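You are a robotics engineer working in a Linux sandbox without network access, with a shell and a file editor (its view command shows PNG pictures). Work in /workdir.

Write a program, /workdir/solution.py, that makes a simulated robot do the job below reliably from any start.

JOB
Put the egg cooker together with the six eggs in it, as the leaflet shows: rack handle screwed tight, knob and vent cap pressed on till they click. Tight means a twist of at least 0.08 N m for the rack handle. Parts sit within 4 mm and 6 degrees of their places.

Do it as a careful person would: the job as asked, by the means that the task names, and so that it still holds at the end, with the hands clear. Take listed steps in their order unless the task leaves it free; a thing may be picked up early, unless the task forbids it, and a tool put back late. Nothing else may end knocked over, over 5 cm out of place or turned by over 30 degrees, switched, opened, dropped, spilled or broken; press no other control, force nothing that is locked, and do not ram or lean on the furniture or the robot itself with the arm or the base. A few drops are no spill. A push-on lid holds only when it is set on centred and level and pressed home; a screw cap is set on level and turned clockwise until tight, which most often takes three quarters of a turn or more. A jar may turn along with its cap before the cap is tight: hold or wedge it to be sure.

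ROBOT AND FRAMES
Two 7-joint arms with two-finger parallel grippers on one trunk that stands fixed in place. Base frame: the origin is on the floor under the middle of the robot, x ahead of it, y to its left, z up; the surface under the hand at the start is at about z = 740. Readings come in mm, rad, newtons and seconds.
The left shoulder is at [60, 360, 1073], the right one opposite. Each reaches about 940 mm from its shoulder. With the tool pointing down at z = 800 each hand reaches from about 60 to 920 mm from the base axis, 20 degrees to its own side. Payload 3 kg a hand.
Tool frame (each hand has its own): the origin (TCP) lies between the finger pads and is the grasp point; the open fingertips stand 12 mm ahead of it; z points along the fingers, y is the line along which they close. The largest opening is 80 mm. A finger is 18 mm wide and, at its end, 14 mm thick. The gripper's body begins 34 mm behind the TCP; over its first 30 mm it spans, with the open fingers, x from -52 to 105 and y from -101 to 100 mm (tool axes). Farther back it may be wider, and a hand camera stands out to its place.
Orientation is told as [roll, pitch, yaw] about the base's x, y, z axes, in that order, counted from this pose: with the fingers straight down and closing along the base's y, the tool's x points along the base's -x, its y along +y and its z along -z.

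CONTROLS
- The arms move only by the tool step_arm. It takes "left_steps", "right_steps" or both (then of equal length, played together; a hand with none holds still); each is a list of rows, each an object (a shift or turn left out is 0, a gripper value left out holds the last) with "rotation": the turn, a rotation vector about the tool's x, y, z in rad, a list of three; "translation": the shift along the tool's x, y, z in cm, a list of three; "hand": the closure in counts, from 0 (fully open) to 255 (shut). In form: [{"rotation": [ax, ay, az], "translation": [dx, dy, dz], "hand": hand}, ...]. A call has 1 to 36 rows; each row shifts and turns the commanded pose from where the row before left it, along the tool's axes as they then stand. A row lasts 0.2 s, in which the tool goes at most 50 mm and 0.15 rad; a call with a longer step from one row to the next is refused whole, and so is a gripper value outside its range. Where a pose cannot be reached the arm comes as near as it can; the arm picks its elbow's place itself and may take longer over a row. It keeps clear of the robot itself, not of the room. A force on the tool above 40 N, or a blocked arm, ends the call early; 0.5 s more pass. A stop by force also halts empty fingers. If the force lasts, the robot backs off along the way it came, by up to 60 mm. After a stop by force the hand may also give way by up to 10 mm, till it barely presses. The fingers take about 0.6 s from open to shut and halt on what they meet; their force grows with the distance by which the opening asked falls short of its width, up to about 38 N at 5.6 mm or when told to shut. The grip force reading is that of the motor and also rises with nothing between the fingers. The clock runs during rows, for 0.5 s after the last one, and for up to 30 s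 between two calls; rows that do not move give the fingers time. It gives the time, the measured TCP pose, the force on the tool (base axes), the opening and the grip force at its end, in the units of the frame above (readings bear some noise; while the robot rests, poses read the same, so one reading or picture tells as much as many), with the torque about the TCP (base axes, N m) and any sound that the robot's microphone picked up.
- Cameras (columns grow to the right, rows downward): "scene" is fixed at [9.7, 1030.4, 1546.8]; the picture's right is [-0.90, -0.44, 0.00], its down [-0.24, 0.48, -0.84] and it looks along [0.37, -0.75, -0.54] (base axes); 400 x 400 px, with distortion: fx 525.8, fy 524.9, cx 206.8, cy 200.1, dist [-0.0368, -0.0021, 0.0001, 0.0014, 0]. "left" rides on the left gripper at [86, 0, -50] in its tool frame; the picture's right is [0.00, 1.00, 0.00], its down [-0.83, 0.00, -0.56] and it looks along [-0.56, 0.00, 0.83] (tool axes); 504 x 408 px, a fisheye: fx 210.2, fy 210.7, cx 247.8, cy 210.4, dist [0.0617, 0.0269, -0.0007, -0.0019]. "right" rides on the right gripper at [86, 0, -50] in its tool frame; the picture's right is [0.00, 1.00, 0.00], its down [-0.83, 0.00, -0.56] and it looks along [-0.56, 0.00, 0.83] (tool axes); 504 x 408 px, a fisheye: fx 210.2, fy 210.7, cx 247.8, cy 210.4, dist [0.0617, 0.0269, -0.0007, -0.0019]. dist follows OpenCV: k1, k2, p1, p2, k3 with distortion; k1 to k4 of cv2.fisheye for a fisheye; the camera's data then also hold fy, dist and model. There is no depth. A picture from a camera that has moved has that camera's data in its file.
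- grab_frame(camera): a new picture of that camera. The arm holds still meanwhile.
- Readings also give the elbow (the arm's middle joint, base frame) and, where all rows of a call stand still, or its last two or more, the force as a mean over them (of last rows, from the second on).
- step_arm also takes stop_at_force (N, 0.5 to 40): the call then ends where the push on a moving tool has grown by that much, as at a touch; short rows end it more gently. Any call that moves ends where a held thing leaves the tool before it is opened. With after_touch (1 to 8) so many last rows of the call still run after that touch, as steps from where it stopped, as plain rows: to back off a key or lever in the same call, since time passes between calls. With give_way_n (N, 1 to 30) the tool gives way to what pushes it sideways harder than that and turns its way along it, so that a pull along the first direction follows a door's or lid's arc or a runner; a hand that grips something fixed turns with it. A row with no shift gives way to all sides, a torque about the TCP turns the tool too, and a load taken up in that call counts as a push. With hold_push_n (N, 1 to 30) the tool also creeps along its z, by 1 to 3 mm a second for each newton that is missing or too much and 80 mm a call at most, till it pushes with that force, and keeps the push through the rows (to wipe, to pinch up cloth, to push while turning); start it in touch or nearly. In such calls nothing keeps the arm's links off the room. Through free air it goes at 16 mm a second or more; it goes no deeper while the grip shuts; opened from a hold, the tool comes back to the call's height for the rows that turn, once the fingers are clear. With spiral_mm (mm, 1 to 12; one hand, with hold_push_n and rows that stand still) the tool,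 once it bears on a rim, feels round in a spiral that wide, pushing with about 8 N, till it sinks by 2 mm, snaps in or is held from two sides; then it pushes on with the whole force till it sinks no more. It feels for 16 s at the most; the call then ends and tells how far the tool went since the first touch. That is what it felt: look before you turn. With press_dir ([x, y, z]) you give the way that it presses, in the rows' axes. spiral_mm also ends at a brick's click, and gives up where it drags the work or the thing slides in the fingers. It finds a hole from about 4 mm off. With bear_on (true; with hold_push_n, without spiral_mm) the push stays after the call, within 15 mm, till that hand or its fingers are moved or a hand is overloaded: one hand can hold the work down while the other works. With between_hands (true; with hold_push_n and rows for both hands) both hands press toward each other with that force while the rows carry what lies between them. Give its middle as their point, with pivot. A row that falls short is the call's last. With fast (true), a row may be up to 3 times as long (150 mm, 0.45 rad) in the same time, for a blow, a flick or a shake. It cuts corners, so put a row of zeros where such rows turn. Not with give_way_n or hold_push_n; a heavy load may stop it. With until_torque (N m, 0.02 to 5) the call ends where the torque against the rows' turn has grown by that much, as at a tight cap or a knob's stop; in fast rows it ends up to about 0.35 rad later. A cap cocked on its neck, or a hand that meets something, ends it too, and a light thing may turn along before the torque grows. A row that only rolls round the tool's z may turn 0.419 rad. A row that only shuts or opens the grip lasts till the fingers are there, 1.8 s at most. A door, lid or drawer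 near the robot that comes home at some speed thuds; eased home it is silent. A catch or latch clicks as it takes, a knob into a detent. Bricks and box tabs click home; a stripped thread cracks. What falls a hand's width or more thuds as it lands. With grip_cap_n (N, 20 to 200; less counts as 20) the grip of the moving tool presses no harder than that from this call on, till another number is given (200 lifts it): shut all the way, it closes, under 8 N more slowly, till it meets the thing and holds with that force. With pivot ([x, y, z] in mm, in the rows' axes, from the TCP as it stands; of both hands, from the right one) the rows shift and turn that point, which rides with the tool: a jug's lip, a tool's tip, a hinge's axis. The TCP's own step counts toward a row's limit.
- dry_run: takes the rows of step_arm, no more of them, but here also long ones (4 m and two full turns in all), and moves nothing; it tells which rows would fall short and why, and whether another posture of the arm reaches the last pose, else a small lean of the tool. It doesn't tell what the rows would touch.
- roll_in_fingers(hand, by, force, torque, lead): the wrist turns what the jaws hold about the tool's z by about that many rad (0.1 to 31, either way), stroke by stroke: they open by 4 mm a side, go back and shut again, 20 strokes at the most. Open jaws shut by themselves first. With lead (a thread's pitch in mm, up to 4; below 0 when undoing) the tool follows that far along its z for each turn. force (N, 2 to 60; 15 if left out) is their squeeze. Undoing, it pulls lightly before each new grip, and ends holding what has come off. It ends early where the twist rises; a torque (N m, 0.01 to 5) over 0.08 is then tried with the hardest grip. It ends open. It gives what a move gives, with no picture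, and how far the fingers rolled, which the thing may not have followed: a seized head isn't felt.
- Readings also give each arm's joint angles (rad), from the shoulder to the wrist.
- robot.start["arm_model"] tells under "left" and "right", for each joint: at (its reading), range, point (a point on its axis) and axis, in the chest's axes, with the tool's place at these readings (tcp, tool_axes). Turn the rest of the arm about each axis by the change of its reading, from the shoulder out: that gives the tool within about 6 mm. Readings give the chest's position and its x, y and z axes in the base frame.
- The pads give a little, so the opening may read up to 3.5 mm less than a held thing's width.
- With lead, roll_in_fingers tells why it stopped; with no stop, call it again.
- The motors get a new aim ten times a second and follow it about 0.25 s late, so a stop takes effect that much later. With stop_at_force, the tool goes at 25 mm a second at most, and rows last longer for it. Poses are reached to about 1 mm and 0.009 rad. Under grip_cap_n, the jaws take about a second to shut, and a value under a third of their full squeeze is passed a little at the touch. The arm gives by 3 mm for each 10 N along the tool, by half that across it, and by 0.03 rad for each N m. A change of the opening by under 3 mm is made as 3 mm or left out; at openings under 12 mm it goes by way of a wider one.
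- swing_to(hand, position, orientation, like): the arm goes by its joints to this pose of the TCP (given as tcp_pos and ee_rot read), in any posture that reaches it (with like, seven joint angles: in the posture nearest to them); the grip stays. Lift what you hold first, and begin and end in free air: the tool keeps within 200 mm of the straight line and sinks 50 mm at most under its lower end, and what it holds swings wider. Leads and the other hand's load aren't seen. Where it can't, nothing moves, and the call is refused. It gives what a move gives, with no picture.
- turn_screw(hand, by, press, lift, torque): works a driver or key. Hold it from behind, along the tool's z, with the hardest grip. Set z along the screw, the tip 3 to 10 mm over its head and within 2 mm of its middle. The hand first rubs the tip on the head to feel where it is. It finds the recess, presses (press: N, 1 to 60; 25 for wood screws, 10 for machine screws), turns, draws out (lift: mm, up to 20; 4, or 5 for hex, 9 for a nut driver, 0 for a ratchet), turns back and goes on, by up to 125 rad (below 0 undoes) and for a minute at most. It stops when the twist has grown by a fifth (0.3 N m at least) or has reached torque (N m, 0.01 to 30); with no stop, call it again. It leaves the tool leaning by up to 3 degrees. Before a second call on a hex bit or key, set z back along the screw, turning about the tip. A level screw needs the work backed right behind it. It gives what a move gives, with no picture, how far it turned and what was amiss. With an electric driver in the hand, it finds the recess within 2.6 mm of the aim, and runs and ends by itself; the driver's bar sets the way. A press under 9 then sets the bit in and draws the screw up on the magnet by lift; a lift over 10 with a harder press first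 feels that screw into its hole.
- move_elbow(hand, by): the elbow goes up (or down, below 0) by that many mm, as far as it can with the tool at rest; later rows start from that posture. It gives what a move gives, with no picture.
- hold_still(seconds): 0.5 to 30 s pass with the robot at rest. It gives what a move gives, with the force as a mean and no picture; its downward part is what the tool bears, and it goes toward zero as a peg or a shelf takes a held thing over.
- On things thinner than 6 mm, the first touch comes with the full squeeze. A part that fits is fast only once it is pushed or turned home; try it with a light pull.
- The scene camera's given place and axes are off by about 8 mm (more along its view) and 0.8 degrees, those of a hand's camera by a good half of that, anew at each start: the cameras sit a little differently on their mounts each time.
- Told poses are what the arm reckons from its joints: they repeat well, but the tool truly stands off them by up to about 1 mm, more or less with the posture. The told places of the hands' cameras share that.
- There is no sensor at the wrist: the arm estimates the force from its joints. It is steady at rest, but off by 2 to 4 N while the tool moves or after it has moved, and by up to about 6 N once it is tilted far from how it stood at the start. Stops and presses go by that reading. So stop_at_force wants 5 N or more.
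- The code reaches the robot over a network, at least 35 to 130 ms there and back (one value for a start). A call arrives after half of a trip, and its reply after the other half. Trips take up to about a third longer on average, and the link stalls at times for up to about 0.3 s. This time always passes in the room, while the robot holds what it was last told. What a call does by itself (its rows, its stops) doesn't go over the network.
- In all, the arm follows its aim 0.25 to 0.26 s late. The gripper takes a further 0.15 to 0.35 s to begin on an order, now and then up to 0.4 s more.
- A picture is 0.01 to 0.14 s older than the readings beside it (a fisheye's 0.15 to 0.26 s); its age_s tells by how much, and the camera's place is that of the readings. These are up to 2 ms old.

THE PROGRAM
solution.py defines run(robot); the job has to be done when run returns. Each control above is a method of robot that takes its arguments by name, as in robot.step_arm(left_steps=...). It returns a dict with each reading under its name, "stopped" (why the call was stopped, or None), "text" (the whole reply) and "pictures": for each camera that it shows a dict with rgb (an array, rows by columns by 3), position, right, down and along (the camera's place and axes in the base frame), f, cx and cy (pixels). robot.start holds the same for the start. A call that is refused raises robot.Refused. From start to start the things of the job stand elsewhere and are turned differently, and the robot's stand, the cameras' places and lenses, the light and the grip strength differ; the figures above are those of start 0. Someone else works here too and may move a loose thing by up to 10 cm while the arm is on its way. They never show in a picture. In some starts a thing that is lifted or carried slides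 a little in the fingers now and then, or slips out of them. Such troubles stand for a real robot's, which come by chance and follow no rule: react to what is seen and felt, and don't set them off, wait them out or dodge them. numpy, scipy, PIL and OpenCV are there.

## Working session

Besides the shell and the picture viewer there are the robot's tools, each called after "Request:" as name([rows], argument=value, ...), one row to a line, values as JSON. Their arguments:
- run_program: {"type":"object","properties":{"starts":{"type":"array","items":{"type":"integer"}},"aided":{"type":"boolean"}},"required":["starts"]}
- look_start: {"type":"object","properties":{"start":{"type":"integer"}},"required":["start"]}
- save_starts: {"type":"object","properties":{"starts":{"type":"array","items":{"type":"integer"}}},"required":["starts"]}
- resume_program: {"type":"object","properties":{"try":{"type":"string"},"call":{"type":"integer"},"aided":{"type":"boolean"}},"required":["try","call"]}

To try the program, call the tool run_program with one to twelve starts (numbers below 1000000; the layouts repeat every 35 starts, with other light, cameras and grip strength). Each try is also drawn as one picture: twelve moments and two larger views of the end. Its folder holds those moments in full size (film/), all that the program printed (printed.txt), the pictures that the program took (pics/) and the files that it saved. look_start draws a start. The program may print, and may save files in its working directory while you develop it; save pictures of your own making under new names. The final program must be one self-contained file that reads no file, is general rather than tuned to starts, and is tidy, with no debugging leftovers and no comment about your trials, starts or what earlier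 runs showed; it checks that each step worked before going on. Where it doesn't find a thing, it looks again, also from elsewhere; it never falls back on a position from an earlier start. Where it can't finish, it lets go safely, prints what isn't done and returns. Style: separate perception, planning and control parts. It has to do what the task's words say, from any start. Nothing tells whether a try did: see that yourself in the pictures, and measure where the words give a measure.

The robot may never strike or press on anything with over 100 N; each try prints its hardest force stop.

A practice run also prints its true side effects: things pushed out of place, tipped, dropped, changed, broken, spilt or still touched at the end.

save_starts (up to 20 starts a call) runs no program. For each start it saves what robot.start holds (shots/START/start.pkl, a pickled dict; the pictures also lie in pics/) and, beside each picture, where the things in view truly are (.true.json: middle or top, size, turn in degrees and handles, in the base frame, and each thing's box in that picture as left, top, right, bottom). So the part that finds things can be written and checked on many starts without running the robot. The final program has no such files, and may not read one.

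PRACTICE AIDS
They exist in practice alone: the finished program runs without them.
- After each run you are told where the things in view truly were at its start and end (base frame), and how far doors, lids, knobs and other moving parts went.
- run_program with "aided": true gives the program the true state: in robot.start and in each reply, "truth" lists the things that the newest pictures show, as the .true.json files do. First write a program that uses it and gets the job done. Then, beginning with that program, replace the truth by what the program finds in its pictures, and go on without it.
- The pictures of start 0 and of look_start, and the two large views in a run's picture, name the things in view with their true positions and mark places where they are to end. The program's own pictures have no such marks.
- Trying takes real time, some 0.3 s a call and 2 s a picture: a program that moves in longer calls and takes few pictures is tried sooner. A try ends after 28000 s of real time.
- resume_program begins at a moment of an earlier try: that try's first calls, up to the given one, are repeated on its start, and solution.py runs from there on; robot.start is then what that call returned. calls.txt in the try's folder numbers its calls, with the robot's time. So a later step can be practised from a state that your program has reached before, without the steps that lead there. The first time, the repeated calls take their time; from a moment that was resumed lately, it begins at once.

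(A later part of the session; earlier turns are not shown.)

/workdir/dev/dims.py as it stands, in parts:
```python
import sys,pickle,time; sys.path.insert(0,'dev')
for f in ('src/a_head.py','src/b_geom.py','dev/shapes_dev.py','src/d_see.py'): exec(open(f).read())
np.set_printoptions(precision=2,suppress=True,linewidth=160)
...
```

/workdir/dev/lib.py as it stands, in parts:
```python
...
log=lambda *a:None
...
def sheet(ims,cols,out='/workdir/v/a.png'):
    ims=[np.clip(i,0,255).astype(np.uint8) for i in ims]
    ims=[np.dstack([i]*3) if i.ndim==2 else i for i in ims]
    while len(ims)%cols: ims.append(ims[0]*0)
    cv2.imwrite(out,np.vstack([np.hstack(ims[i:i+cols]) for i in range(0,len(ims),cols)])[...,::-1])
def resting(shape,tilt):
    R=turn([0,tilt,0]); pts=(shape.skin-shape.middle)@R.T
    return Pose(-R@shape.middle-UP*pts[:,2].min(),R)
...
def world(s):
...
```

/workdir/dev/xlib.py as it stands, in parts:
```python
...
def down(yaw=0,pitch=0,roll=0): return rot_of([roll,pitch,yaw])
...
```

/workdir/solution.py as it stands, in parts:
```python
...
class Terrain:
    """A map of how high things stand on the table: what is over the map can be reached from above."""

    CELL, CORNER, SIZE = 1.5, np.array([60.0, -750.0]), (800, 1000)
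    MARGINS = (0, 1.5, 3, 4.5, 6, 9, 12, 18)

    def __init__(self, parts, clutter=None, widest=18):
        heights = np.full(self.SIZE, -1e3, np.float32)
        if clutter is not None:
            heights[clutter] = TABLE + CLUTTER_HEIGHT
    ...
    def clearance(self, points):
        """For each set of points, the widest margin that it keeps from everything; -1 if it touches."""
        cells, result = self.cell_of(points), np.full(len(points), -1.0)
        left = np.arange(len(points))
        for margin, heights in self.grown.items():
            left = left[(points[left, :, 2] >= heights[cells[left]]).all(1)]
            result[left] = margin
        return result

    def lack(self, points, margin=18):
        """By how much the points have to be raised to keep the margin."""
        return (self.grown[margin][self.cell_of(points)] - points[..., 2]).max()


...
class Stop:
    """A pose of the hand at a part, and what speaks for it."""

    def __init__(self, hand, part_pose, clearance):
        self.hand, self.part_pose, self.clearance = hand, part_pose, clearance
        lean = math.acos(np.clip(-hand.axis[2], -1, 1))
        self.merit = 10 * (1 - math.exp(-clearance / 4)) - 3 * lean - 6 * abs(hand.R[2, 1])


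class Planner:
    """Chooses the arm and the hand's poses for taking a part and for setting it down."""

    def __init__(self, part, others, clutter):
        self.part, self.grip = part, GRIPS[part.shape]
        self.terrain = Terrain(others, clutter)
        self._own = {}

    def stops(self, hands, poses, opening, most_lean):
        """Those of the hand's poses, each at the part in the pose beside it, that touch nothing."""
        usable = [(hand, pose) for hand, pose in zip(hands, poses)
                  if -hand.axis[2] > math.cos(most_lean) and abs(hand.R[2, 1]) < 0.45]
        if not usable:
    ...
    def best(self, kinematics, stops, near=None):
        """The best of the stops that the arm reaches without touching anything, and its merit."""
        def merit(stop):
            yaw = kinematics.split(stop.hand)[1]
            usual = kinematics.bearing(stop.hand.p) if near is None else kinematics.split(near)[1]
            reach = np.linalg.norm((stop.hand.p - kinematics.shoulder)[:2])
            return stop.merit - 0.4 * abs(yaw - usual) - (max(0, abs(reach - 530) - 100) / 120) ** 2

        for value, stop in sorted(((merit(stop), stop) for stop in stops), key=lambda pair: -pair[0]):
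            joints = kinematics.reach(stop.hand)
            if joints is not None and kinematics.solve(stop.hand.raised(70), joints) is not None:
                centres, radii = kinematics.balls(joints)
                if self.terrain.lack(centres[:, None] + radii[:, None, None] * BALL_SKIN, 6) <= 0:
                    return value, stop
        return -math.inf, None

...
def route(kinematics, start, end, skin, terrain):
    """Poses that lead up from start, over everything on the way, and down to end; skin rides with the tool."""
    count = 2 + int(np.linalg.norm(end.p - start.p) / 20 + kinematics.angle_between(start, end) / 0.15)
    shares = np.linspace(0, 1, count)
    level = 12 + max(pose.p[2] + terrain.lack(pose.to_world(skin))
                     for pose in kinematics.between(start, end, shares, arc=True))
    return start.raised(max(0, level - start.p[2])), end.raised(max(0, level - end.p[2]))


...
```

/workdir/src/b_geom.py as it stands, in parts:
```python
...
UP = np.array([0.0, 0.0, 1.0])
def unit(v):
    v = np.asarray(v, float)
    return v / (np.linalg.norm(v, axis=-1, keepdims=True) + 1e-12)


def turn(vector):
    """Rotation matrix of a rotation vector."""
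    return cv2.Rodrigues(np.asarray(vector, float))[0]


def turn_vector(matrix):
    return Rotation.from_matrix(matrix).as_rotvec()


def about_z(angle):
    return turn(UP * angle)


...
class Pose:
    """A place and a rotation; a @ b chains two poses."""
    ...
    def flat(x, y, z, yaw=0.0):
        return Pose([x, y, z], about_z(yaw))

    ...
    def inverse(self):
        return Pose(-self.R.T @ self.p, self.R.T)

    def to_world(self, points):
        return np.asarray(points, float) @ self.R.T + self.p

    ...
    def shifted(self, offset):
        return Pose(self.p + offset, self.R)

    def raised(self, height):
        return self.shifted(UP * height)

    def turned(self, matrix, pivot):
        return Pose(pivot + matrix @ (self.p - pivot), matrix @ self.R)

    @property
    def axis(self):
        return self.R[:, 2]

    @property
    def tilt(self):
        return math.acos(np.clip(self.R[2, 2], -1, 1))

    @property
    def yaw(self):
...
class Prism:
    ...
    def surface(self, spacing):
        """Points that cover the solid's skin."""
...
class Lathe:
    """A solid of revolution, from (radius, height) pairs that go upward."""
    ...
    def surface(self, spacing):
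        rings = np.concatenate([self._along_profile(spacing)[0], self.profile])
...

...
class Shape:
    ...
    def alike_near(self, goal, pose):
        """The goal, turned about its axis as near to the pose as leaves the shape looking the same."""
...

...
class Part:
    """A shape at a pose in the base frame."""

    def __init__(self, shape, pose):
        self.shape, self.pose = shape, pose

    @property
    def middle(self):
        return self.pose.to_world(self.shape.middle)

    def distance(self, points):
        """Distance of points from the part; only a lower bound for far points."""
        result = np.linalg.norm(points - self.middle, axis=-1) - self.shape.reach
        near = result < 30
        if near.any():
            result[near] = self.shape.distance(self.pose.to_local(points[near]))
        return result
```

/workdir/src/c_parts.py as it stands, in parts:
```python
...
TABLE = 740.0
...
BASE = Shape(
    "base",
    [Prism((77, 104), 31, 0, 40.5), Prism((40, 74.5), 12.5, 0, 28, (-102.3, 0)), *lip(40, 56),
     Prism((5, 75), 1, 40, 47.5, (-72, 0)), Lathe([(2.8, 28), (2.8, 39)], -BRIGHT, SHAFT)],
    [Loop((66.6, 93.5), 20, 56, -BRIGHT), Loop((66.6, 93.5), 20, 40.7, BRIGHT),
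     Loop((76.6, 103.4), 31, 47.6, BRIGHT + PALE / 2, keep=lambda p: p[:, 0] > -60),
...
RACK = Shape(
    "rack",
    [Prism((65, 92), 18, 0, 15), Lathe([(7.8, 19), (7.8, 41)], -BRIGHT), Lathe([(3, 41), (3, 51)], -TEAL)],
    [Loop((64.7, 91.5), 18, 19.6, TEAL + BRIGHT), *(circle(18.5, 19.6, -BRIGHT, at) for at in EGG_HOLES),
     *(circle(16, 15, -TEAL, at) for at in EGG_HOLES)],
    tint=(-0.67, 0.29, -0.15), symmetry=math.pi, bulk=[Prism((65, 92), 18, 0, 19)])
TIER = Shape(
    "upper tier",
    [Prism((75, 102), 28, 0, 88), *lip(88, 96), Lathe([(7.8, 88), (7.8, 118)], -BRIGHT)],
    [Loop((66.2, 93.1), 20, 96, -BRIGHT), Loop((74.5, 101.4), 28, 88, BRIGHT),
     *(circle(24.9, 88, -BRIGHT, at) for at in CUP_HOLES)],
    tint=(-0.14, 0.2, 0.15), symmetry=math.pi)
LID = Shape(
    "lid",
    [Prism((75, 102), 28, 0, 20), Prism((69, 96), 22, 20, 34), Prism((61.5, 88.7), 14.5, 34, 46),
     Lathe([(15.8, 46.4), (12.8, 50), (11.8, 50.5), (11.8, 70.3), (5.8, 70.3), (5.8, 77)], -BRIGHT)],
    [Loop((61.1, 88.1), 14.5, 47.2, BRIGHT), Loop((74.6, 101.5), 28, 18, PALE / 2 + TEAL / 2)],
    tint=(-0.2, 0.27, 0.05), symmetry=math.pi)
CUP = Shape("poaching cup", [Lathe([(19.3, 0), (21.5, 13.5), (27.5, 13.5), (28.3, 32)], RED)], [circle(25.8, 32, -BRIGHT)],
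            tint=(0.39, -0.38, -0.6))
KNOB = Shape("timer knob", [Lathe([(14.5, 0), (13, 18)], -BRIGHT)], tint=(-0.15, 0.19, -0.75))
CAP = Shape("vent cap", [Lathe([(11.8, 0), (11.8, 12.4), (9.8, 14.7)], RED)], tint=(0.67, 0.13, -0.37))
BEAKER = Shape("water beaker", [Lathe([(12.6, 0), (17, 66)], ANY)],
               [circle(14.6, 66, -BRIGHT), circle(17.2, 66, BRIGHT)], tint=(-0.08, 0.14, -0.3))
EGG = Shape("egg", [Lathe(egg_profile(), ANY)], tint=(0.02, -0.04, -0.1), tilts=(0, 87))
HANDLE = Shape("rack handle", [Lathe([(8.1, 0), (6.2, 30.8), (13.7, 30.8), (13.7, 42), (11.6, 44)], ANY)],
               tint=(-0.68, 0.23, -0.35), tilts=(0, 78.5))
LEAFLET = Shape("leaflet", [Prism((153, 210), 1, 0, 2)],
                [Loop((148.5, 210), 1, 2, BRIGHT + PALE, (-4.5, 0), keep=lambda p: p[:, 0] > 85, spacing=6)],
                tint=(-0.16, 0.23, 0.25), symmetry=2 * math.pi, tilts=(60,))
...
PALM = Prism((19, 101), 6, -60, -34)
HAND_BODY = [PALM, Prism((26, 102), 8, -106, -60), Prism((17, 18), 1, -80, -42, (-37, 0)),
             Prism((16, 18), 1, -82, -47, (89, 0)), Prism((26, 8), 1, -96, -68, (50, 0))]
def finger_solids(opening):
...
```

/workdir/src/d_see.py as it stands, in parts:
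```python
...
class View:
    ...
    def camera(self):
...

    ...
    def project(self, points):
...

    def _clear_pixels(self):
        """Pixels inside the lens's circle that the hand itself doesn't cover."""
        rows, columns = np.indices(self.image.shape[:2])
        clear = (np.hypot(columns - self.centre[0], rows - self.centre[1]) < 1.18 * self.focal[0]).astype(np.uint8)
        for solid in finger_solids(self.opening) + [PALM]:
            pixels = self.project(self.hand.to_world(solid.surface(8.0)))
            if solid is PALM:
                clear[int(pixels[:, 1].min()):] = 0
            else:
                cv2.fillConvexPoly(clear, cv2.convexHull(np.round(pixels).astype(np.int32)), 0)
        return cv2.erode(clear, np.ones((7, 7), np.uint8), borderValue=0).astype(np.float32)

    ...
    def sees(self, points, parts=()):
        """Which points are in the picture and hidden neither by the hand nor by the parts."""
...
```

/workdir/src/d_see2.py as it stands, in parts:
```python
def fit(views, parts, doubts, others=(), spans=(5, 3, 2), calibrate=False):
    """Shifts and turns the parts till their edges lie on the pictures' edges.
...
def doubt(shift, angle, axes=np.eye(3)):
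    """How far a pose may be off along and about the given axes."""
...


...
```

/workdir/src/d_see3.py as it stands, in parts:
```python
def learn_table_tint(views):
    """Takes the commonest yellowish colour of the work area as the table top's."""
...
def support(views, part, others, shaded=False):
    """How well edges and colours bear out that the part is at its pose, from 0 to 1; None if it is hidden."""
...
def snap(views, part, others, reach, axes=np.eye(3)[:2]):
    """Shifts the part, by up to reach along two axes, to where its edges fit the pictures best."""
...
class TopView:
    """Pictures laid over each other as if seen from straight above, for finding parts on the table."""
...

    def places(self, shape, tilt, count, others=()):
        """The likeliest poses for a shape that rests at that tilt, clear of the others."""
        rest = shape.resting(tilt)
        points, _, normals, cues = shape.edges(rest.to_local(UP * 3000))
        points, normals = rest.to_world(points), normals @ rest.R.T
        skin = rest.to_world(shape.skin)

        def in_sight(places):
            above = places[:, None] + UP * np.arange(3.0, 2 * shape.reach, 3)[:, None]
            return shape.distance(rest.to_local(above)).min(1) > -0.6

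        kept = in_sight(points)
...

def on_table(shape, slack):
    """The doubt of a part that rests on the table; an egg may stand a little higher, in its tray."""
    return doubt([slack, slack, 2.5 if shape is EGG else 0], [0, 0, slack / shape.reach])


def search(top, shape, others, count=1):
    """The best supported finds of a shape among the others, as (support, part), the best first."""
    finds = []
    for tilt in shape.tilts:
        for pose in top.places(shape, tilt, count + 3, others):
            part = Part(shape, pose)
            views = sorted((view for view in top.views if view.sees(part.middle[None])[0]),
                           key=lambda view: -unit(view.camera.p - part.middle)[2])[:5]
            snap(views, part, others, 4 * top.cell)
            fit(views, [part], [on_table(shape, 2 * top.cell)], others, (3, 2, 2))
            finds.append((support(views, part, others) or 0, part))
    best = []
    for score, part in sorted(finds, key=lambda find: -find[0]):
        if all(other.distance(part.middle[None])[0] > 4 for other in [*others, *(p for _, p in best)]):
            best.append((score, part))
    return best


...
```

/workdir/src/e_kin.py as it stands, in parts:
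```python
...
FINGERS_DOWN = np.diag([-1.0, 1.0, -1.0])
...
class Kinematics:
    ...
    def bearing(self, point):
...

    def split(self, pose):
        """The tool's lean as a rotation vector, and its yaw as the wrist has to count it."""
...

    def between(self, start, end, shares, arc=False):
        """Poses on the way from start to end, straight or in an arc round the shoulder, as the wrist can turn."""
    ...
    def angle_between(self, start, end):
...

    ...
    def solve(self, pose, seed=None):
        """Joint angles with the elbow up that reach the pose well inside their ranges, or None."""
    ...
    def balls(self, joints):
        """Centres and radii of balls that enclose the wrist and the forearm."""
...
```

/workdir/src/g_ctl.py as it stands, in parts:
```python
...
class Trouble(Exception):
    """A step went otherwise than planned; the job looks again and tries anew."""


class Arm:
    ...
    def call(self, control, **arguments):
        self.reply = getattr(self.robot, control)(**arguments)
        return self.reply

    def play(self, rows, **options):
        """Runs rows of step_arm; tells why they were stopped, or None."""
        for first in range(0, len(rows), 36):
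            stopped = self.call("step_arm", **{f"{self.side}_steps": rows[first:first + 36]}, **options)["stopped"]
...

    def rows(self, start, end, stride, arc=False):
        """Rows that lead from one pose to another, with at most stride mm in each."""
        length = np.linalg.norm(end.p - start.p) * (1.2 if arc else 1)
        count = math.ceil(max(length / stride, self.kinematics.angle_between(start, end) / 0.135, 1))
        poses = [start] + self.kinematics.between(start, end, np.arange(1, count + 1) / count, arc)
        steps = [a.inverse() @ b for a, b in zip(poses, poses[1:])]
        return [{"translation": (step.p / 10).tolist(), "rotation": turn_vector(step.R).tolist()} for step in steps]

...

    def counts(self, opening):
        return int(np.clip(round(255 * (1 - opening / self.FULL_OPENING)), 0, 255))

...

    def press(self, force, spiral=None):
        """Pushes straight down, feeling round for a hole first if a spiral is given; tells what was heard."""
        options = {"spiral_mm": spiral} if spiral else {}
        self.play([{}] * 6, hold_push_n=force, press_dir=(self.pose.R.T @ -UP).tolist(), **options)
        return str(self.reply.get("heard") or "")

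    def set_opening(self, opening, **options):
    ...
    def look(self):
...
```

```bash
cd /workdir; python3 - <<'E'
def sub(p,pairs):
    s=open(p).read()
    for a,b in pairs:
        assert a in s,(p,a); s=s.replace(a,b)
    open(p,'w').write(s)
sub('src/b_geom.py',[('''    """A shape at a pose in the base frame."""

    def __init__(self, shape, pose):
        self.shape, self.pose = shape, pose
''','''    """A shape at a pose in the base frame."""

    def __init__(self, shape, pose):
        self.shape, self.pose = shape, pose
        self.on = None  # the part that carries it, once it is in its seat
'''),('''    @property
    def axis(self):''','''    def angle_to(self, other):
        return np.linalg.norm(turn_vector(other.R @ self.R.T))

    @property
    def axis(self):''')])
sub('src/d_see.py',[('''        for solid in finger_solids(self.opening) + [PALM]:
            pixels = self.project(self.hand.to_world(solid.surface(8.0)))
            if solid is PALM:
                clear[int(pixels[:, 1].min()):] = 0
            else:
                cv2.fillConvexPoly(clear, cv2.convexHull(np.round(pixels).astype(np.int32)), 0)
''','''        for solid in finger_solids(self.opening):
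            pixels = self.project(self.hand.to_world(solid.surface(8.0)))
            cv2.fillConvexPoly(clear, cv2.convexHull(np.round(pixels).astype(np.int32)), 0)
        palm = self.project(self.hand.to_world([(PALM.half[0], y, PALM.z1) for y in range(-100, 101, 10)]))
        clear[rows > np.interp(columns, *palm.T) - 8] = 0
''')])
sub('src/d_see3.py',[('''    def places(self, shape, tilt, count, others=()):
        """The likeliest poses for a shape that rests at that tilt, clear of the others."""
        rest = shape.resting(tilt)
''','''    def places(self, shape, tilt, count, others=(), floor=0):
        """The likeliest poses for a shape that rests at that tilt and height, clear of the others."""
        rest = shape.resting(tilt).raised(floor)
'''),('''def on_table(shape, slack):
    """The doubt of a part that rests on the table; an egg may stand a little higher, in its tray."""
    return doubt([slack, slack, 2.5 if shape is EGG else 0], [0, 0, slack / shape.reach])


def search(top, shape, others, count=1):''','''def sliding(shape, slack, rise=0):
    """The doubt of a part that may be shifted and turned on what it rests on."""
    return doubt([slack, slack, rise], [0, 0, slack / shape.reach])


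def on_table(shape, slack):
    """The doubt of a part on the table; an egg may stand a little higher, in its tray."""
    return sliding(shape, slack, 2.5 if shape is EGG else 0)


def search(top, shape, others, count=1, floor=0):'''),("top.places(shape, tilt, count + 3, others):","top.places(shape, tilt, count + 3, others, floor):")])
sub('src/g_ctl.py',[('''        length = np.linalg.norm(end.p - start.p) * (1.2 if arc else 1)
        count = math.ceil(max(length / stride,''','''        way = [pose.p for pose in self.kinematics.between(start, end, np.linspace(0, 1, 9), arc)]
        length = 8 * np.linalg.norm(np.diff(way, axis=0), axis=1).max()
        count = math.ceil(max(length / stride,'''),
('''    """A step went otherwise than planned; the job looks again and tries anew."""
''','''    """A step went otherwise than planned; the job looks again and tries anew."""
'''),
('''        self.reply = getattr(self.robot, control)(**arguments)
        return self.reply
''','''        try:
            self.reply = getattr(self.robot, control)(**arguments)
        except self.robot.Refused as refusal:
            raise Trouble(f"the {self.side} arm refused a move: {refusal}") from refusal
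        return self.reply
'''),
('''    def press(self, force, spiral=None):
        """Pushes straight down, feeling round for a hole first if a spiral is given; tells what was heard."""
        options = {"spiral_mm": spiral} if spiral else {}
        self.play([{}] * 6, hold_push_n=force, press_dir=(self.pose.R.T @ -UP).tolist(), **options)
        return str(self.reply.get("heard") or "")
''','''    def touch_down(self, pose):
        """Goes down slowly till it meets something, which it expects at the pose; tells how high over that it is."""
        for _ in range(2):
            self.move(pose.raised(-5), 1.5, stop_at_force=5)
            if self.height_over(pose) < 2:
                break
        return self.height_over(pose)

    def press(self, force, spiral=None):
        """Pushes straight down, feeling round for a hole first if a spiral is given; tells whether it clicked."""
        options = {"spiral_mm": spiral} if spiral else {}
        self.play([{}] * 6, hold_push_n=force, press_dir=(self.pose.R.T @ -UP).tolist(), **options)
        return any(sound in str(self.reply.get("heard")) for sound in ("snap", "click"))

    def roll(self, angle, torque):
        """Screws what is between the fingers; tells how far they rolled and whether the torque was reached."""
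        reply = self.call("roll_in_fingers", hand=self.side, by=angle, force=15, torque=torque,
                          lead=math.copysign(1.0, angle))
        return abs(reply["fingers rolled"]), "torque" in str(reply["stopped"])

    def tidy_elbow(self):
        """Brings an elbow that has drifted aside back up, where the planning takes it to be."""
        if abs(self.joints[2]) > 0.5:
            self.call("move_elbow", hand=self.side, by=100)
'''),
('''    def counts(self, opening):''','''    def height_over(self, pose):
        return self.pose.p[2] - pose.p[2]

    def counts(self, opening):''')])
E
cat > src/d_see4.py <<'E'


COUNTS = {RACK: 1, BASE: 1, TIER: 1, LID: 1, CUP: 4, BEAKER: 1, HANDLE: 1, KNOB: 1, CAP: 1, EGG: 6}
WORK_AREA = (180, -600), (1000, 560)
SURE, LIKELY = 0.42, 0.25  # support from which a find is believed: at once, and after a closer look


class Scene:
    """What is known to be on the table."""

    def __init__(self):
        self.parts = []
        self.table = self.clutter = None

    def of(self, shape):
        return [part for part in self.parts if part.shape is shape]

    def loose(self):
        """The parts that still lie about."""
        return [part for part in self.parts if part.shape in COUNTS and part.shape is not BASE and not part.on]

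    def others(self, *parts):
        return [other for other in self.parts if other not in parts]

    def missing(self):
        return [shape for shape, count in COUNTS.items() if len(self.of(shape)) < count]

    def move(self, part, pose):
        """Notes a part's new pose; what it carries goes along."""
        for rider in self.parts:
            if rider.on is part:
                self.move(rider, pose @ part.pose.inverse() @ rider.pose)
        part.pose = pose

    def calibrate(self, views):
        """Learns the cameras' colours and mounts from the large parts, wherever they stand."""
        for mount in {id(view.mount): view.mount for view in views}.values():
            learn_table_tint([view for view in views if view.mount is mount])
        top, parts = TopView(views, *WORK_AREA, 5), []
        for shape in (RACK, BASE, TIER, LID, CUP):
            parts += [Part(shape, pose) for pose in top.places(shape, 0, COUNTS[shape], parts)]
        fit(views, parts, [on_table(part.shape, 8) for part in parts], spans=(10, 8, 6, 4, 3, 2), calibrate=True)
        self.parts = [part for part in parts if (support(views, part, parts) or 0) > 0.3]

    def add_leaflet(self, views):
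        """The leaflet stands behind the parts, and is in the way of the hands there."""
        nearest = np.median([part.middle[0] for part in self.parts]) + 50
        finds = search(TopView(views, (nearest, WORK_AREA[0][1]), (1250, WORK_AREA[1][1]), 5), LEAFLET, self.parts)
        log('leaflet', [(round(s, 2), p.middle.round()) for s, p in finds[:2]])  #DEV
        self.parts += [part for _, part in finds[:1]]

    def complete(self, views, needed):
        """Adds missing parts whose support is as needed; returns places that deserve a closer look."""
        top, hints = TopView(views, *WORK_AREA, 2.5), []
        for shape in self.missing():
            wanted = COUNTS[shape] - len(self.of(shape))
            for score, part in search(top, shape, self.parts, wanted)[:wanted]:
                log('find', shape.name, round(score, 2), part.middle.round(1), round(part.pose.tilt, 2))  #DEV
                if score > needed:
                    self.parts.append(part)
                elif score > 0.1:
                    hints.append(part.middle)
        return hints

    def locate(self, views, part, doubts, reach=10, axes=np.eye(3)[:2]):
        """Corrects a part's pose from close pictures; tells whether they show it there, or None if it is hidden."""
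        found, others = Part(part.shape, part.pose), self.others(part)
        if reach:
            snap(views, found, others, reach, axes)
        fit(views, [found], [doubts], others, (4, 3, 2))
        score = support(views, found, others, shaded=True)
        log('  locate', part.shape.name, score and round(score, 2), (found.middle - part.middle).round(1), np.degrees(turn_vector(found.pose.R @ part.pose.R.T)).round(1))  #DEV
        if score is None:
            return None
        if score < (0.28 if part.shape.loops else 0.42):
            return False
        self.move(part, found.pose)
        return True

    def review(self, views):
        """Forgets loose parts that new pictures no longer show at their places."""
        self.follow_cooker(views)
        for part in self.loose():
            above = [view for view in views
                     if unit(view.camera.p - part.middle)[2] > 0.8 and view.sees(part.middle[None])[0]]
            if above and self.locate(above, part, sliding(part.shape, 2), 6) is False:
                self.parts.remove(part)

    def follow_cooker(self, views):
        """Finds the cooker anew, by its uppermost large part, if it has been shifted."""
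        for base in self.of(BASE):
            top = max((part for part in self.parts if part.shape.symmetry and (part.on or part is base)),
                      key=lambda part: part.pose.p[2])
            if self.locate(views, base, sliding(BASE, 3)) is not False:
                return
            area = TopView(views, top.pose.p[:2] - 260, top.pose.p[:2] + 260, 5)
            for score, find in search(area, top.shape, self.loose(), floor=top.pose.p[2] - TABLE)[:1]:
                if score > SURE:
                    self.move(base, top.shape.alike_near(find.pose, top.pose) @ top.pose.inverse() @ base.pose)
E
cat > src/f_plan.py <<'E'


class Terrain:
    """A map of how high things stand on the table: what is over the map can be reached from above."""

    CELL, CORNER, SIZE = 1.5, np.array([60.0, -750.0]), (800, 1000)
    MARGINS = (0, 1.5, 3, 4.5, 6, 9, 12, 18)
    CLUTTER_HEIGHT = 20.0

    def __init__(self, parts, clutter=None, widest=18):
        heights = np.full(self.SIZE, -1e3, np.float32)
        if clutter is not None:
            heights[clutter] = TABLE + self.CLUTTER_HEIGHT
        for part in parts:
            skin = part.pose.to_world(part.shape.fine_skin)
            np.maximum.at(heights.ravel(), self.cell_of(skin), skin[:, 2].astype(np.float32))
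        self.heights, self.grown = heights, {}
        for margin in (m for m in self.MARGINS if m <= widest):
            disc = cv2.getStructuringElement(cv2.MORPH_ELLIPSE, (2 * round(margin / self.CELL) + 1,) * 2)
            self.grown[margin] = np.maximum(cv2.dilate(heights, disc) + margin / 2, TABLE + 2).ravel()

    @classmethod
    def cell_of(cls, points):
        rows, columns = (np.clip(((points[..., k] - cls.CORNER[k]) / cls.CELL + 0.5).astype(int), 0, cls.SIZE[k] - 1)
                         for k in (0, 1))
        return rows * cls.SIZE[1] + columns

    @classmethod
    def distances(cls, free):
        """For each cell, how far it is to the nearest cell that isn't free."""
        return cv2.distanceTransform(free.astype(np.uint8), cv2.DIST_L2, 5).ravel() * cls.CELL

    def clearance(self, points):
        """For each set of points, the widest margin that it keeps from everything; -1 if it touches."""
        cells, result = self.cell_of(points), np.full(len(points), -1.0)
        left = np.arange(len(points))
        for margin, heights in self.grown.items():
            left = left[(points[left, :, 2] >= heights[cells[left]]).all(1)]
            result[left] = margin
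        return result

    def lack(self, points, margin=18):
        """By how much the points have to be raised to keep the margin."""
        return (self.grown[margin][self.cell_of(points)] - points[..., 2]).max()


BODY_SKIN = np.concatenate([solid.surface(8.0) for solid in HAND_BODY])
WRIST_SKIN = Lathe([(150, -270), (150, -200), (60, -160), (60, -106)]).surface(25.0)
BALL_SKIN = unit(Lathe([(4, -9), (8, -6), (10, 0)]).surface(2.5) - 0.5 * UP)


def hand_skin(opening):
    return np.concatenate([BODY_SKIN, *(solid.surface(4.0) for solid in finger_solids(opening))])


class Grip:
    """How a shape is taken: across its axis at one of the heights, or by its two ends."""

    def __init__(self, heights, depths, width, force=200, by_ends=False):
        self.heights, self.width, self.force, self.by_ends = heights, width, force, by_ends
        self.depths = depths  # how far ahead of the tool's centre the pads may meet it
        self.wide, self.loose = width + 11, width + 6  # openings for taking it and for letting it go

    def families(self, shape):
        """Poses of the hand in the part's frame, with their firmness, in groups that are alike for the part."""
        if self.by_ends:
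            leans = [turn([side * math.pi / 2, 0, 0]) for side in (-1, 1)]
        else:
            leans = [turn([0, lean, 0]) for lean in np.radians(range(-20, 21, 10) if shape.symmetry
                                                               else range(-150, 151, 10))]
        yaws = np.radians(np.arange(0, 360, 10))
        for lean, height, depth in itertools.product(leans, self.heights, self.depths):
            firmness = -0.15 * (depth + height - self.heights[0]) - 4 * self.by_ends
            for family in yaws[::3, None] if shape.symmetry else [yaws]:
                yield firmness, [Pose(UP * height, about_z(yaw) @ lean @ FINGERS_DOWN) @ Pose(-UP * depth)
                                 for yaw in family]


GRIPS = {
    KNOB: Grip((9, 12), (3, 6, 8), 27.7),
    BEAKER: Grip((56, 60), (0, 5), 33, force=20),
    RACK: Grip((31,), (3, 6), 15.6),
    HANDLE: Grip((37,), (0, 3, 6, 8), 27.4),
    EGG: Grip((27,), (0, 3, 6), 42.6, force=20),
    TIER: Grip((106,), (0, 4), 15.6),
    CUP: Grip((25, 28), (4, 7, 9), 56, force=20),
    LID: Grip((61,), (2, 5), 23.6),
    CAP: Grip((7, 9.5), (5, 8), 23.4),
}
END_GRIPS = {HANDLE: Grip((22,), (6, 9), 44, by_ends=True), EGG: Grip((28,), (0, 4), 56, force=20, by_ends=True)}


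class Stop:
    """A pose of the hand at a part, and what speaks for it."""

    def __init__(self, hand, part_pose, grip, clearance):
        self.hand, self.part_pose, self.grip, self.clearance = hand, part_pose, grip, clearance
        lean = math.acos(np.clip(-hand.axis[2], -1, 1))
        self.merit = 10 * (1 - math.exp(-clearance / 4)) - 3 * lean - 6 * abs(hand.R[2, 1])

    @property
    def grasp(self):
        """The hand's pose in the part's frame."""
        return self.part_pose.inverse() @ self.hand


class Move:
    """A plan for taking a part and setting it down."""

    def __init__(self, part, arm, pick, place, merit):
        self.part, self.arm, self.pick, self.place, self.merit = part, arm, pick, place, merit
        self.roomy = min(pick.clearance, place.clearance) >= 3


class Planner:
    """Chooses the arm and the hand's poses for taking a part and for setting it down.

    Where a method takes arms, they come as a map from each arm to a bonus for using it.
    """

    def __init__(self, part, others, clutter):
        self.part, self.others = part, others
        self.terrain = Terrain(others, clutter)
        self._own = {}

    def stops(self, grasps, poses, grip, taking):
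        """Those of the grasps, each of the part at the pose beside it, in which the hand touches nothing."""
        opening, most_lean = (grip.wide, math.radians(55)) if taking else (grip.loose, math.radians(95))
        hands = ((pose @ grasp, pose) for grasp, pose in zip(grasps, poses))
        usable = [(hand, pose) for hand, pose in hands
                  if -hand.axis[2] > math.cos(most_lean) and abs(hand.R[2, 1]) < 0.45]
        if not usable:
            return []
        skin = hand_skin(opening)
        points = np.array([hand.to_world(skin) for hand, _ in usable], np.float32)
        return [Stop(hand, pose, grip, clearance)
                for (hand, pose), clearance, cloud in zip(usable, self.terrain.clearance(points), points)
                if clearance > 0 and self._passes_part(cloud, pose)]

    def _passes_part(self, points, pose):
        """Whether the points can come straight down to where they are, past the part at the pose."""
        heading = pose.yaw if self.part.shape.symmetry else math.atan2(pose.axis[1], pose.axis[0])
        centred = Pose([600, 0, TABLE + 100]) @ Pose.flat(*pose.p, heading).inverse()
        key = tuple(np.round(centred.R @ pose.axis * 40))
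        if key not in self._own:
            self._own[key] = Terrain([Part(self.part.shape, centred @ pose)], widest=1.5)
        return self._own[key].lack(centred.to_world(points), 1.5) <= 0

    def best(self, kinematics, stops, near=None):
        """The best of the stops that the arm reaches without touching anything, and its merit."""
        def merit(stop):
            yaw = kinematics.split(stop.hand)[1]
            usual = kinematics.bearing(stop.hand.p) if near is None else kinematics.split(near)[1]
            reach = np.linalg.norm((stop.hand.p - kinematics.shoulder)[:2])
            return stop.merit - 0.4 * abs(yaw - usual) - (max(0, abs(reach - 530) - 100) / 120) ** 2

        for value, stop in sorted(((merit(stop), stop) for stop in stops), key=lambda pair: -pair[0]):
            joints = kinematics.reach(stop.hand)
            if joints is not None and kinematics.solve(stop.hand.raised(70), joints) is not None:
                centres, radii = kinematics.balls(joints)
                if self.terrain.lack(centres[:, None] + radii[:, None, None] * BALL_SKIN, 6) <= 0:
                    return value, stop
        return -math.inf, None

    def picks(self, grips):
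        """Groups of stops that take the part, each with its firmness."""
        for grip in grips:
            for firmness, grasps in grip.families(self.part.shape):
                stops = self.stops(grasps, itertools.repeat(self.part.pose), grip, taking=True)
                if stops:
                    yield firmness, stops

    def places(self, grasp, grip, goal):
        """Stops that set the part down at the goal, turned in any way that leaves it looking the same."""
        turns = np.arange(0, 2 * math.pi - 1e-6, self.part.shape.symmetry or math.pi / 18)
        return self.stops(itertools.repeat(grasp), [goal @ Pose(R=about_z(a)) for a in turns], grip, taking=False)

    def transfer(self, arms, goal):
        """The best move that takes the part to the goal, or None."""
        options = []
        for firmness, picks in self.picks([GRIPS[self.part.shape]]):
            places = self.places(picks[0].grasp, picks[0].grip, goal)
            if places:
                bound = firmness + max(s.merit for s in picks) + max(s.merit for s in places)
                options.append((bound, firmness, picks, places))
        best = None
        for bound, firmness, picks, places in sorted(options, key=lambda option: -option[0]):
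            for arm, bonus in arms.items():
                if best is None or bound + bonus > best.merit:
                    first, pick = self.best(arm.kinematics, picks)
                    second, place = self.best(arm.kinematics, places, pick.hand) if pick else (first, None)
                    merit = firmness + bonus + first + second
                    if place and (best is None or merit > best.merit):
                        best = Move(self.part, arm, pick, place, merit)
        return best

    def any_picks(self, arms):
        """For each arm that can take the part in some way, the merit of its best way, the arm and the stop."""
        picks = []
        for firmness, stops in self.picks(grips[self.part.shape] for grips in (GRIPS, END_GRIPS)
                                          if self.part.shape in grips):
            for stop in stops:
                stop.merit += firmness
            picks += stops
        bests = [(*self.best(arm.kinematics, picks), arm) for arm in arms]
        return sorted(((value + arms[arm], arm, stop) for value, stop, arm in bests if stop), key=lambda b: -b[0])

    def open_spots(self, table, away_from=None, count=6):
        """Open places of the table for the part as it lies, the best first: for each, its poses there."""
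        part = self.part
        footprint = part.pose.to_world(part.shape.skin[::1 + len(part.shape.skin) // 500]) - part.middle
        inland, bare, low = (Terrain.distances(free) for free in
                             (table, self.terrain.heights < TABLE, self.terrain.heights < TABLE + 25))
        spots = np.mgrid[280:780:15, -450:451:15, 0:1].reshape(3, -1).T
        turns = [about_z(yaw) for yaw in np.radians(range(0, 360, 30))]
        merits = []
        for R in turns:
            points = spots[:, None] + footprint @ R.T
            cells = Terrain.cell_of(points)
            merit = np.minimum(low[cells].min(1), 100) - np.linalg.norm((spots - part.middle)[:, :2], axis=1) / 25
            if away_from is not None:
                merit += 2 * np.minimum(np.linalg.norm((points - away_from.middle)[..., :2], axis=2).min(1), 130)
            merits.append(np.where((inland[cells].min(1) > 15) & (bare[cells].min(1) > 12), merit, -np.inf))
        merits, best = np.array(merits), np.max(merits, 0)
        rest = part.shape.resting(min(part.shape.tilts, key=lambda tilt: abs(tilt - part.pose.tilt)))
        rise = UP * (TABLE + rest.to_world(part.shape.middle)[2])
        for _ in range(count):
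            index = np.argmax(best)
            if best[index] > -np.inf:
                yield [part.pose.turned(R, part.middle).shifted(spots[index] + rise - part.middle)
                       for R, merit in zip(turns, merits[:, index]) if merit > best[index] - 15]
            best[np.linalg.norm(spots - spots[index], axis=1) < 70] = -np.inf

    def shifts(self, arms, table, away_from=None):
        """Moves that take the part, as it lies, to open places of the table, the best first."""
        picks = self.any_picks(arms)
        for poses in self.open_spots(table, away_from) if picks else ():
            for first, arm, pick in picks:
                places = self.stops(itertools.repeat(pick.grasp), poses, pick.grip, taking=False)
                second, place = self.best(arm.kinematics, places, pick.hand)
                if place and place.clearance >= 4.5:
                    yield Move(self.part, arm, pick, place, first + second)
                    break


def make_room(scene, part, goal, arms):
    """A move of the part, or of a neighbour, after which there is a roomy way for it to the goal; or None."""
    def roomy(mover, pose):
        """Whether there is one with the mover at the pose, or gone if that is None."""
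        moved = Part(mover.shape, pose) if pose else None
        others = scene.others(part, mover) + ([moved] if moved and mover is not part else [])
        move = Planner(moved if mover is part else part, others, scene.clutter).transfer(arms, goal)
        return move is not None and move.roomy

    neighbours = [other for other in scene.loose() if other is not part
                  and np.linalg.norm((other.middle - part.middle)[:2]) < 130 + other.shape.radius]
    neighbours.sort(key=lambda other: (other.shape is EGG, np.linalg.norm(other.middle - part.middle)))
    cramped = None
    for mover in [part, *neighbours]:
        if mover is part or roomy(mover, None):
            planner = Planner(mover, scene.others(mover), scene.clutter)
            for move in planner.shifts(arms, scene.table, None if mover is part else part):
                if roomy(mover, move.place.part_pose):
                    if move.roomy:
                        return move
                    cramped = cramped or move
                    break
    return cramped


def keep_within_reach(scene, coming, arms):
    """A move that saves a loose part from being walled in by the coming part; or None."""
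    for part in scene.loose():
        if part.shape is not coming.shape and not part.shape.symmetry \
                and np.linalg.norm((part.middle - coming.middle)[:2]) < 120 + coming.shape.radius:
            staying = [other for other in scene.parts if other.on or other.shape not in (part.shape, coming.shape)]
            later = Planner(part, staying + [coming], scene.clutter).any_picks(arms)
            if not any(pick.clearance >= 3 for _, _, pick in later):
                move = next(Planner(part, scene.others(part), scene.clutter).shifts(arms, scene.table, coming), None)
                if move and all(move.pick.clearance > pick.clearance for _, _, pick in later):
                    return move
    return None


def route(kinematics, start, end, skin, terrain):
    """Poses that lead up from start, over everything on the way, and down to end; skin rides with the tool."""
    count = 2 + int(np.linalg.norm(end.p - start.p) / 20 + kinematics.angle_between(start, end) / 0.15)
    shares = np.linspace(0, 1, count)
    level = 12 + max(pose.p[2] + terrain.lack(pose.to_world(skin))
                     for pose in kinematics.between(start, end, shares, arc=True))
    return start.raised(max(0, level - start.p[2])), end.raised(max(0, level - end.p[2]))
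E
cat > dev/t3.py <<'E'
exec(open('/workdir/dev/lib.py').read())
def br(m): return 'NONE' if m is None else '%s c%.1f/%.1f l%.0f/%.0f'%(m.arm.side[0],m.pick.clearance,m.place.clearance,lean(m.pick),lean(m.place))
for s in eval(sys.argv[1]):
    P,bare,cl,arms,steps=world(s); sc=Scene(); sc.parts=P; sc.table=bare; sc.clutter=cl; t0=time.time(); o=[]
    def do(m,why):
        o.append('%s %s%s %s %s->%s'%(why,m.part.shape.name[-6:],'E' if m.pick.grip.by_ends else '',br(m),m.part.middle[:2].round(),m.place.part_pose.to_world(m.part.shape.middle).round())); m.part.pose=m.place.part_pose
    for p,goal in steps:
        m=keep_within_reach(sc,Part(p.shape,goal),arms)
        if m: do(m,'keep')
        r=Planner(p,sc.others(p),cl).transfer(arms,goal)
        if r is None or not r.roomy:
            o.append('['+p.shape.name[-6:]+' '+br(r)+']')
            m=make_room(sc,p,goal,arms)
            if m: do(m,'room'); o.append('=> '+br(Planner(p,sc.others(p),cl).transfer(arms,goal)))
            else: o.append('NO ROOM')
        p.pose=goal if p.shape is not HANDLE else goal.raised(-9); p.on=True
    print(s,'%.0fs'%(time.time()-t0),' '.join(o),flush=True)
E
export OMP_NUM_THREADS=1; (timeout 560 python3 dev/t3.py "[0,3,4,6,7]" & timeout 560 python3 dev/t3.py "[8,9,13,14,19]"; wait) 2>&1 | tail -30
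```

```text
0 14s keep handle l c4.5/18.0 l15/15 [ 379. -187.]->[340. 135. 752.]
8 21s [ng cup NONE] NO ROOM
3 16s [handle NONE] room egg r c4.5/18.0 l0/0 [ 449. -231.]->[445. 195. 768.] => r c9.0/18.0 l10/80
9 23s keep ng cup l c12.0/18.0 l0/0 [763.  30.]->[550. 270. 756.] [ng cup NONE] room lid r c18.0/18.0 l0/0 [ 819. -229.]->[ 775. -255.  778.] => r c3.0/6.0 l20/20
4 16s [handle NONE] room egg r c9.0/18.0 l0/0 [ 403. -292.]->[385. 165. 768.] => r c18.0/18.0 l13/70 keep nt cap r c4.5/18.0 l0/0 [559. 113.]->[505. 180. 747.]
13 18s [handle NONE] room egg r c9.0/18.0 l0/0 [ 529. -334.]->[445.  90. 768.] => r c6.0/18.0 l13/70
6 17s keep ng cup r c12.0/18.0 l10/10 [772.   6.]->[535. 240. 756.] [ng cup NONE] NO ROOM
14 19s [r knob NONE] room r tier l c18.0/18.0 l0/0 [716. 241.]->[745. 270. 799.] => l c12.0/12.0 l0/0
7 16s [r knob l c1.5/12.0 l0/0] room ng cup r c12.0/18.0 l30/30 [797. 110.]->[ 775. -450.  756.] => l c6.0/12.0 l10/10 [handle NONE] NO ROOM
19 14s [egg NONE] room eggE r c9.0/18.0 l3/3 [ 465. -433.]->[ 775. -450.  762.] => r c18.0/4.5 l27/60
```

```bash
cd /workdir; cat > dev/t8.py <<'E'
exec(open('/workdir/dev/lib.py').read())
ims=[]
for s,k in [(3,3),(4,3),(7,3),(13,3),(6,None),(8,None)]:
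    P,bare,cl,arms,steps=world(s)
    if k is None: p=max((q for q in P if q.shape is CUP),key=lambda q:q.middle[0]); k=11
    else: p=steps[k][0]
    for q,g in steps[:k]: q.pose=g
    pl=Planner(p,[q for q in P if q is not p],cl); H=Terrain(P,cl,0).heights
    c=np.round((p.middle[:2]-Terrain.CORNER)/1.5).astype(int); h=H[c[0]-100:c[0]+100,c[1]-100:c[1]+100][::-1,::-1]
    im=cv2.applyColorMap(np.clip((h-740)*2.5,0,255).astype(np.uint8),cv2.COLORMAP_TURBO)[...,::-1]; im=cv2.resize(im,None,fx=2,fy=2,interpolation=cv2.INTER_NEAREST).copy(); cv2.putText(im,str(s),(5,20),0,.7,(255,255,255),2); ims.append(im)
    n=[sum(len(st) for _,st in pl.picks([g[p.shape]])) for g in (GRIPS,END_GRIPS) if p.shape in g]
    print(s,p.middle.round(),n,[(a.side,st.clearance,round(lean(st)),st.grip.by_ends) for _,a,st in pl.any_picks(arms)])
sheet(ims,3)
E
OMP_NUM_THREADS=1 python3 dev/t8.py
```

```text
3 [ 502. -149.  752.] [0, 0] []
4 [ 441. -208.  752.] [0, 0] []
7 [ 430. -109.  752.] [0, 0] []
13 [ 525. -255.  752.] [0, 0] []
6 [ 869. -137.  756.] [1006] [('right', np.float64(12.0), 20, False)]
8 [856.  63. 756.] [773] []
```

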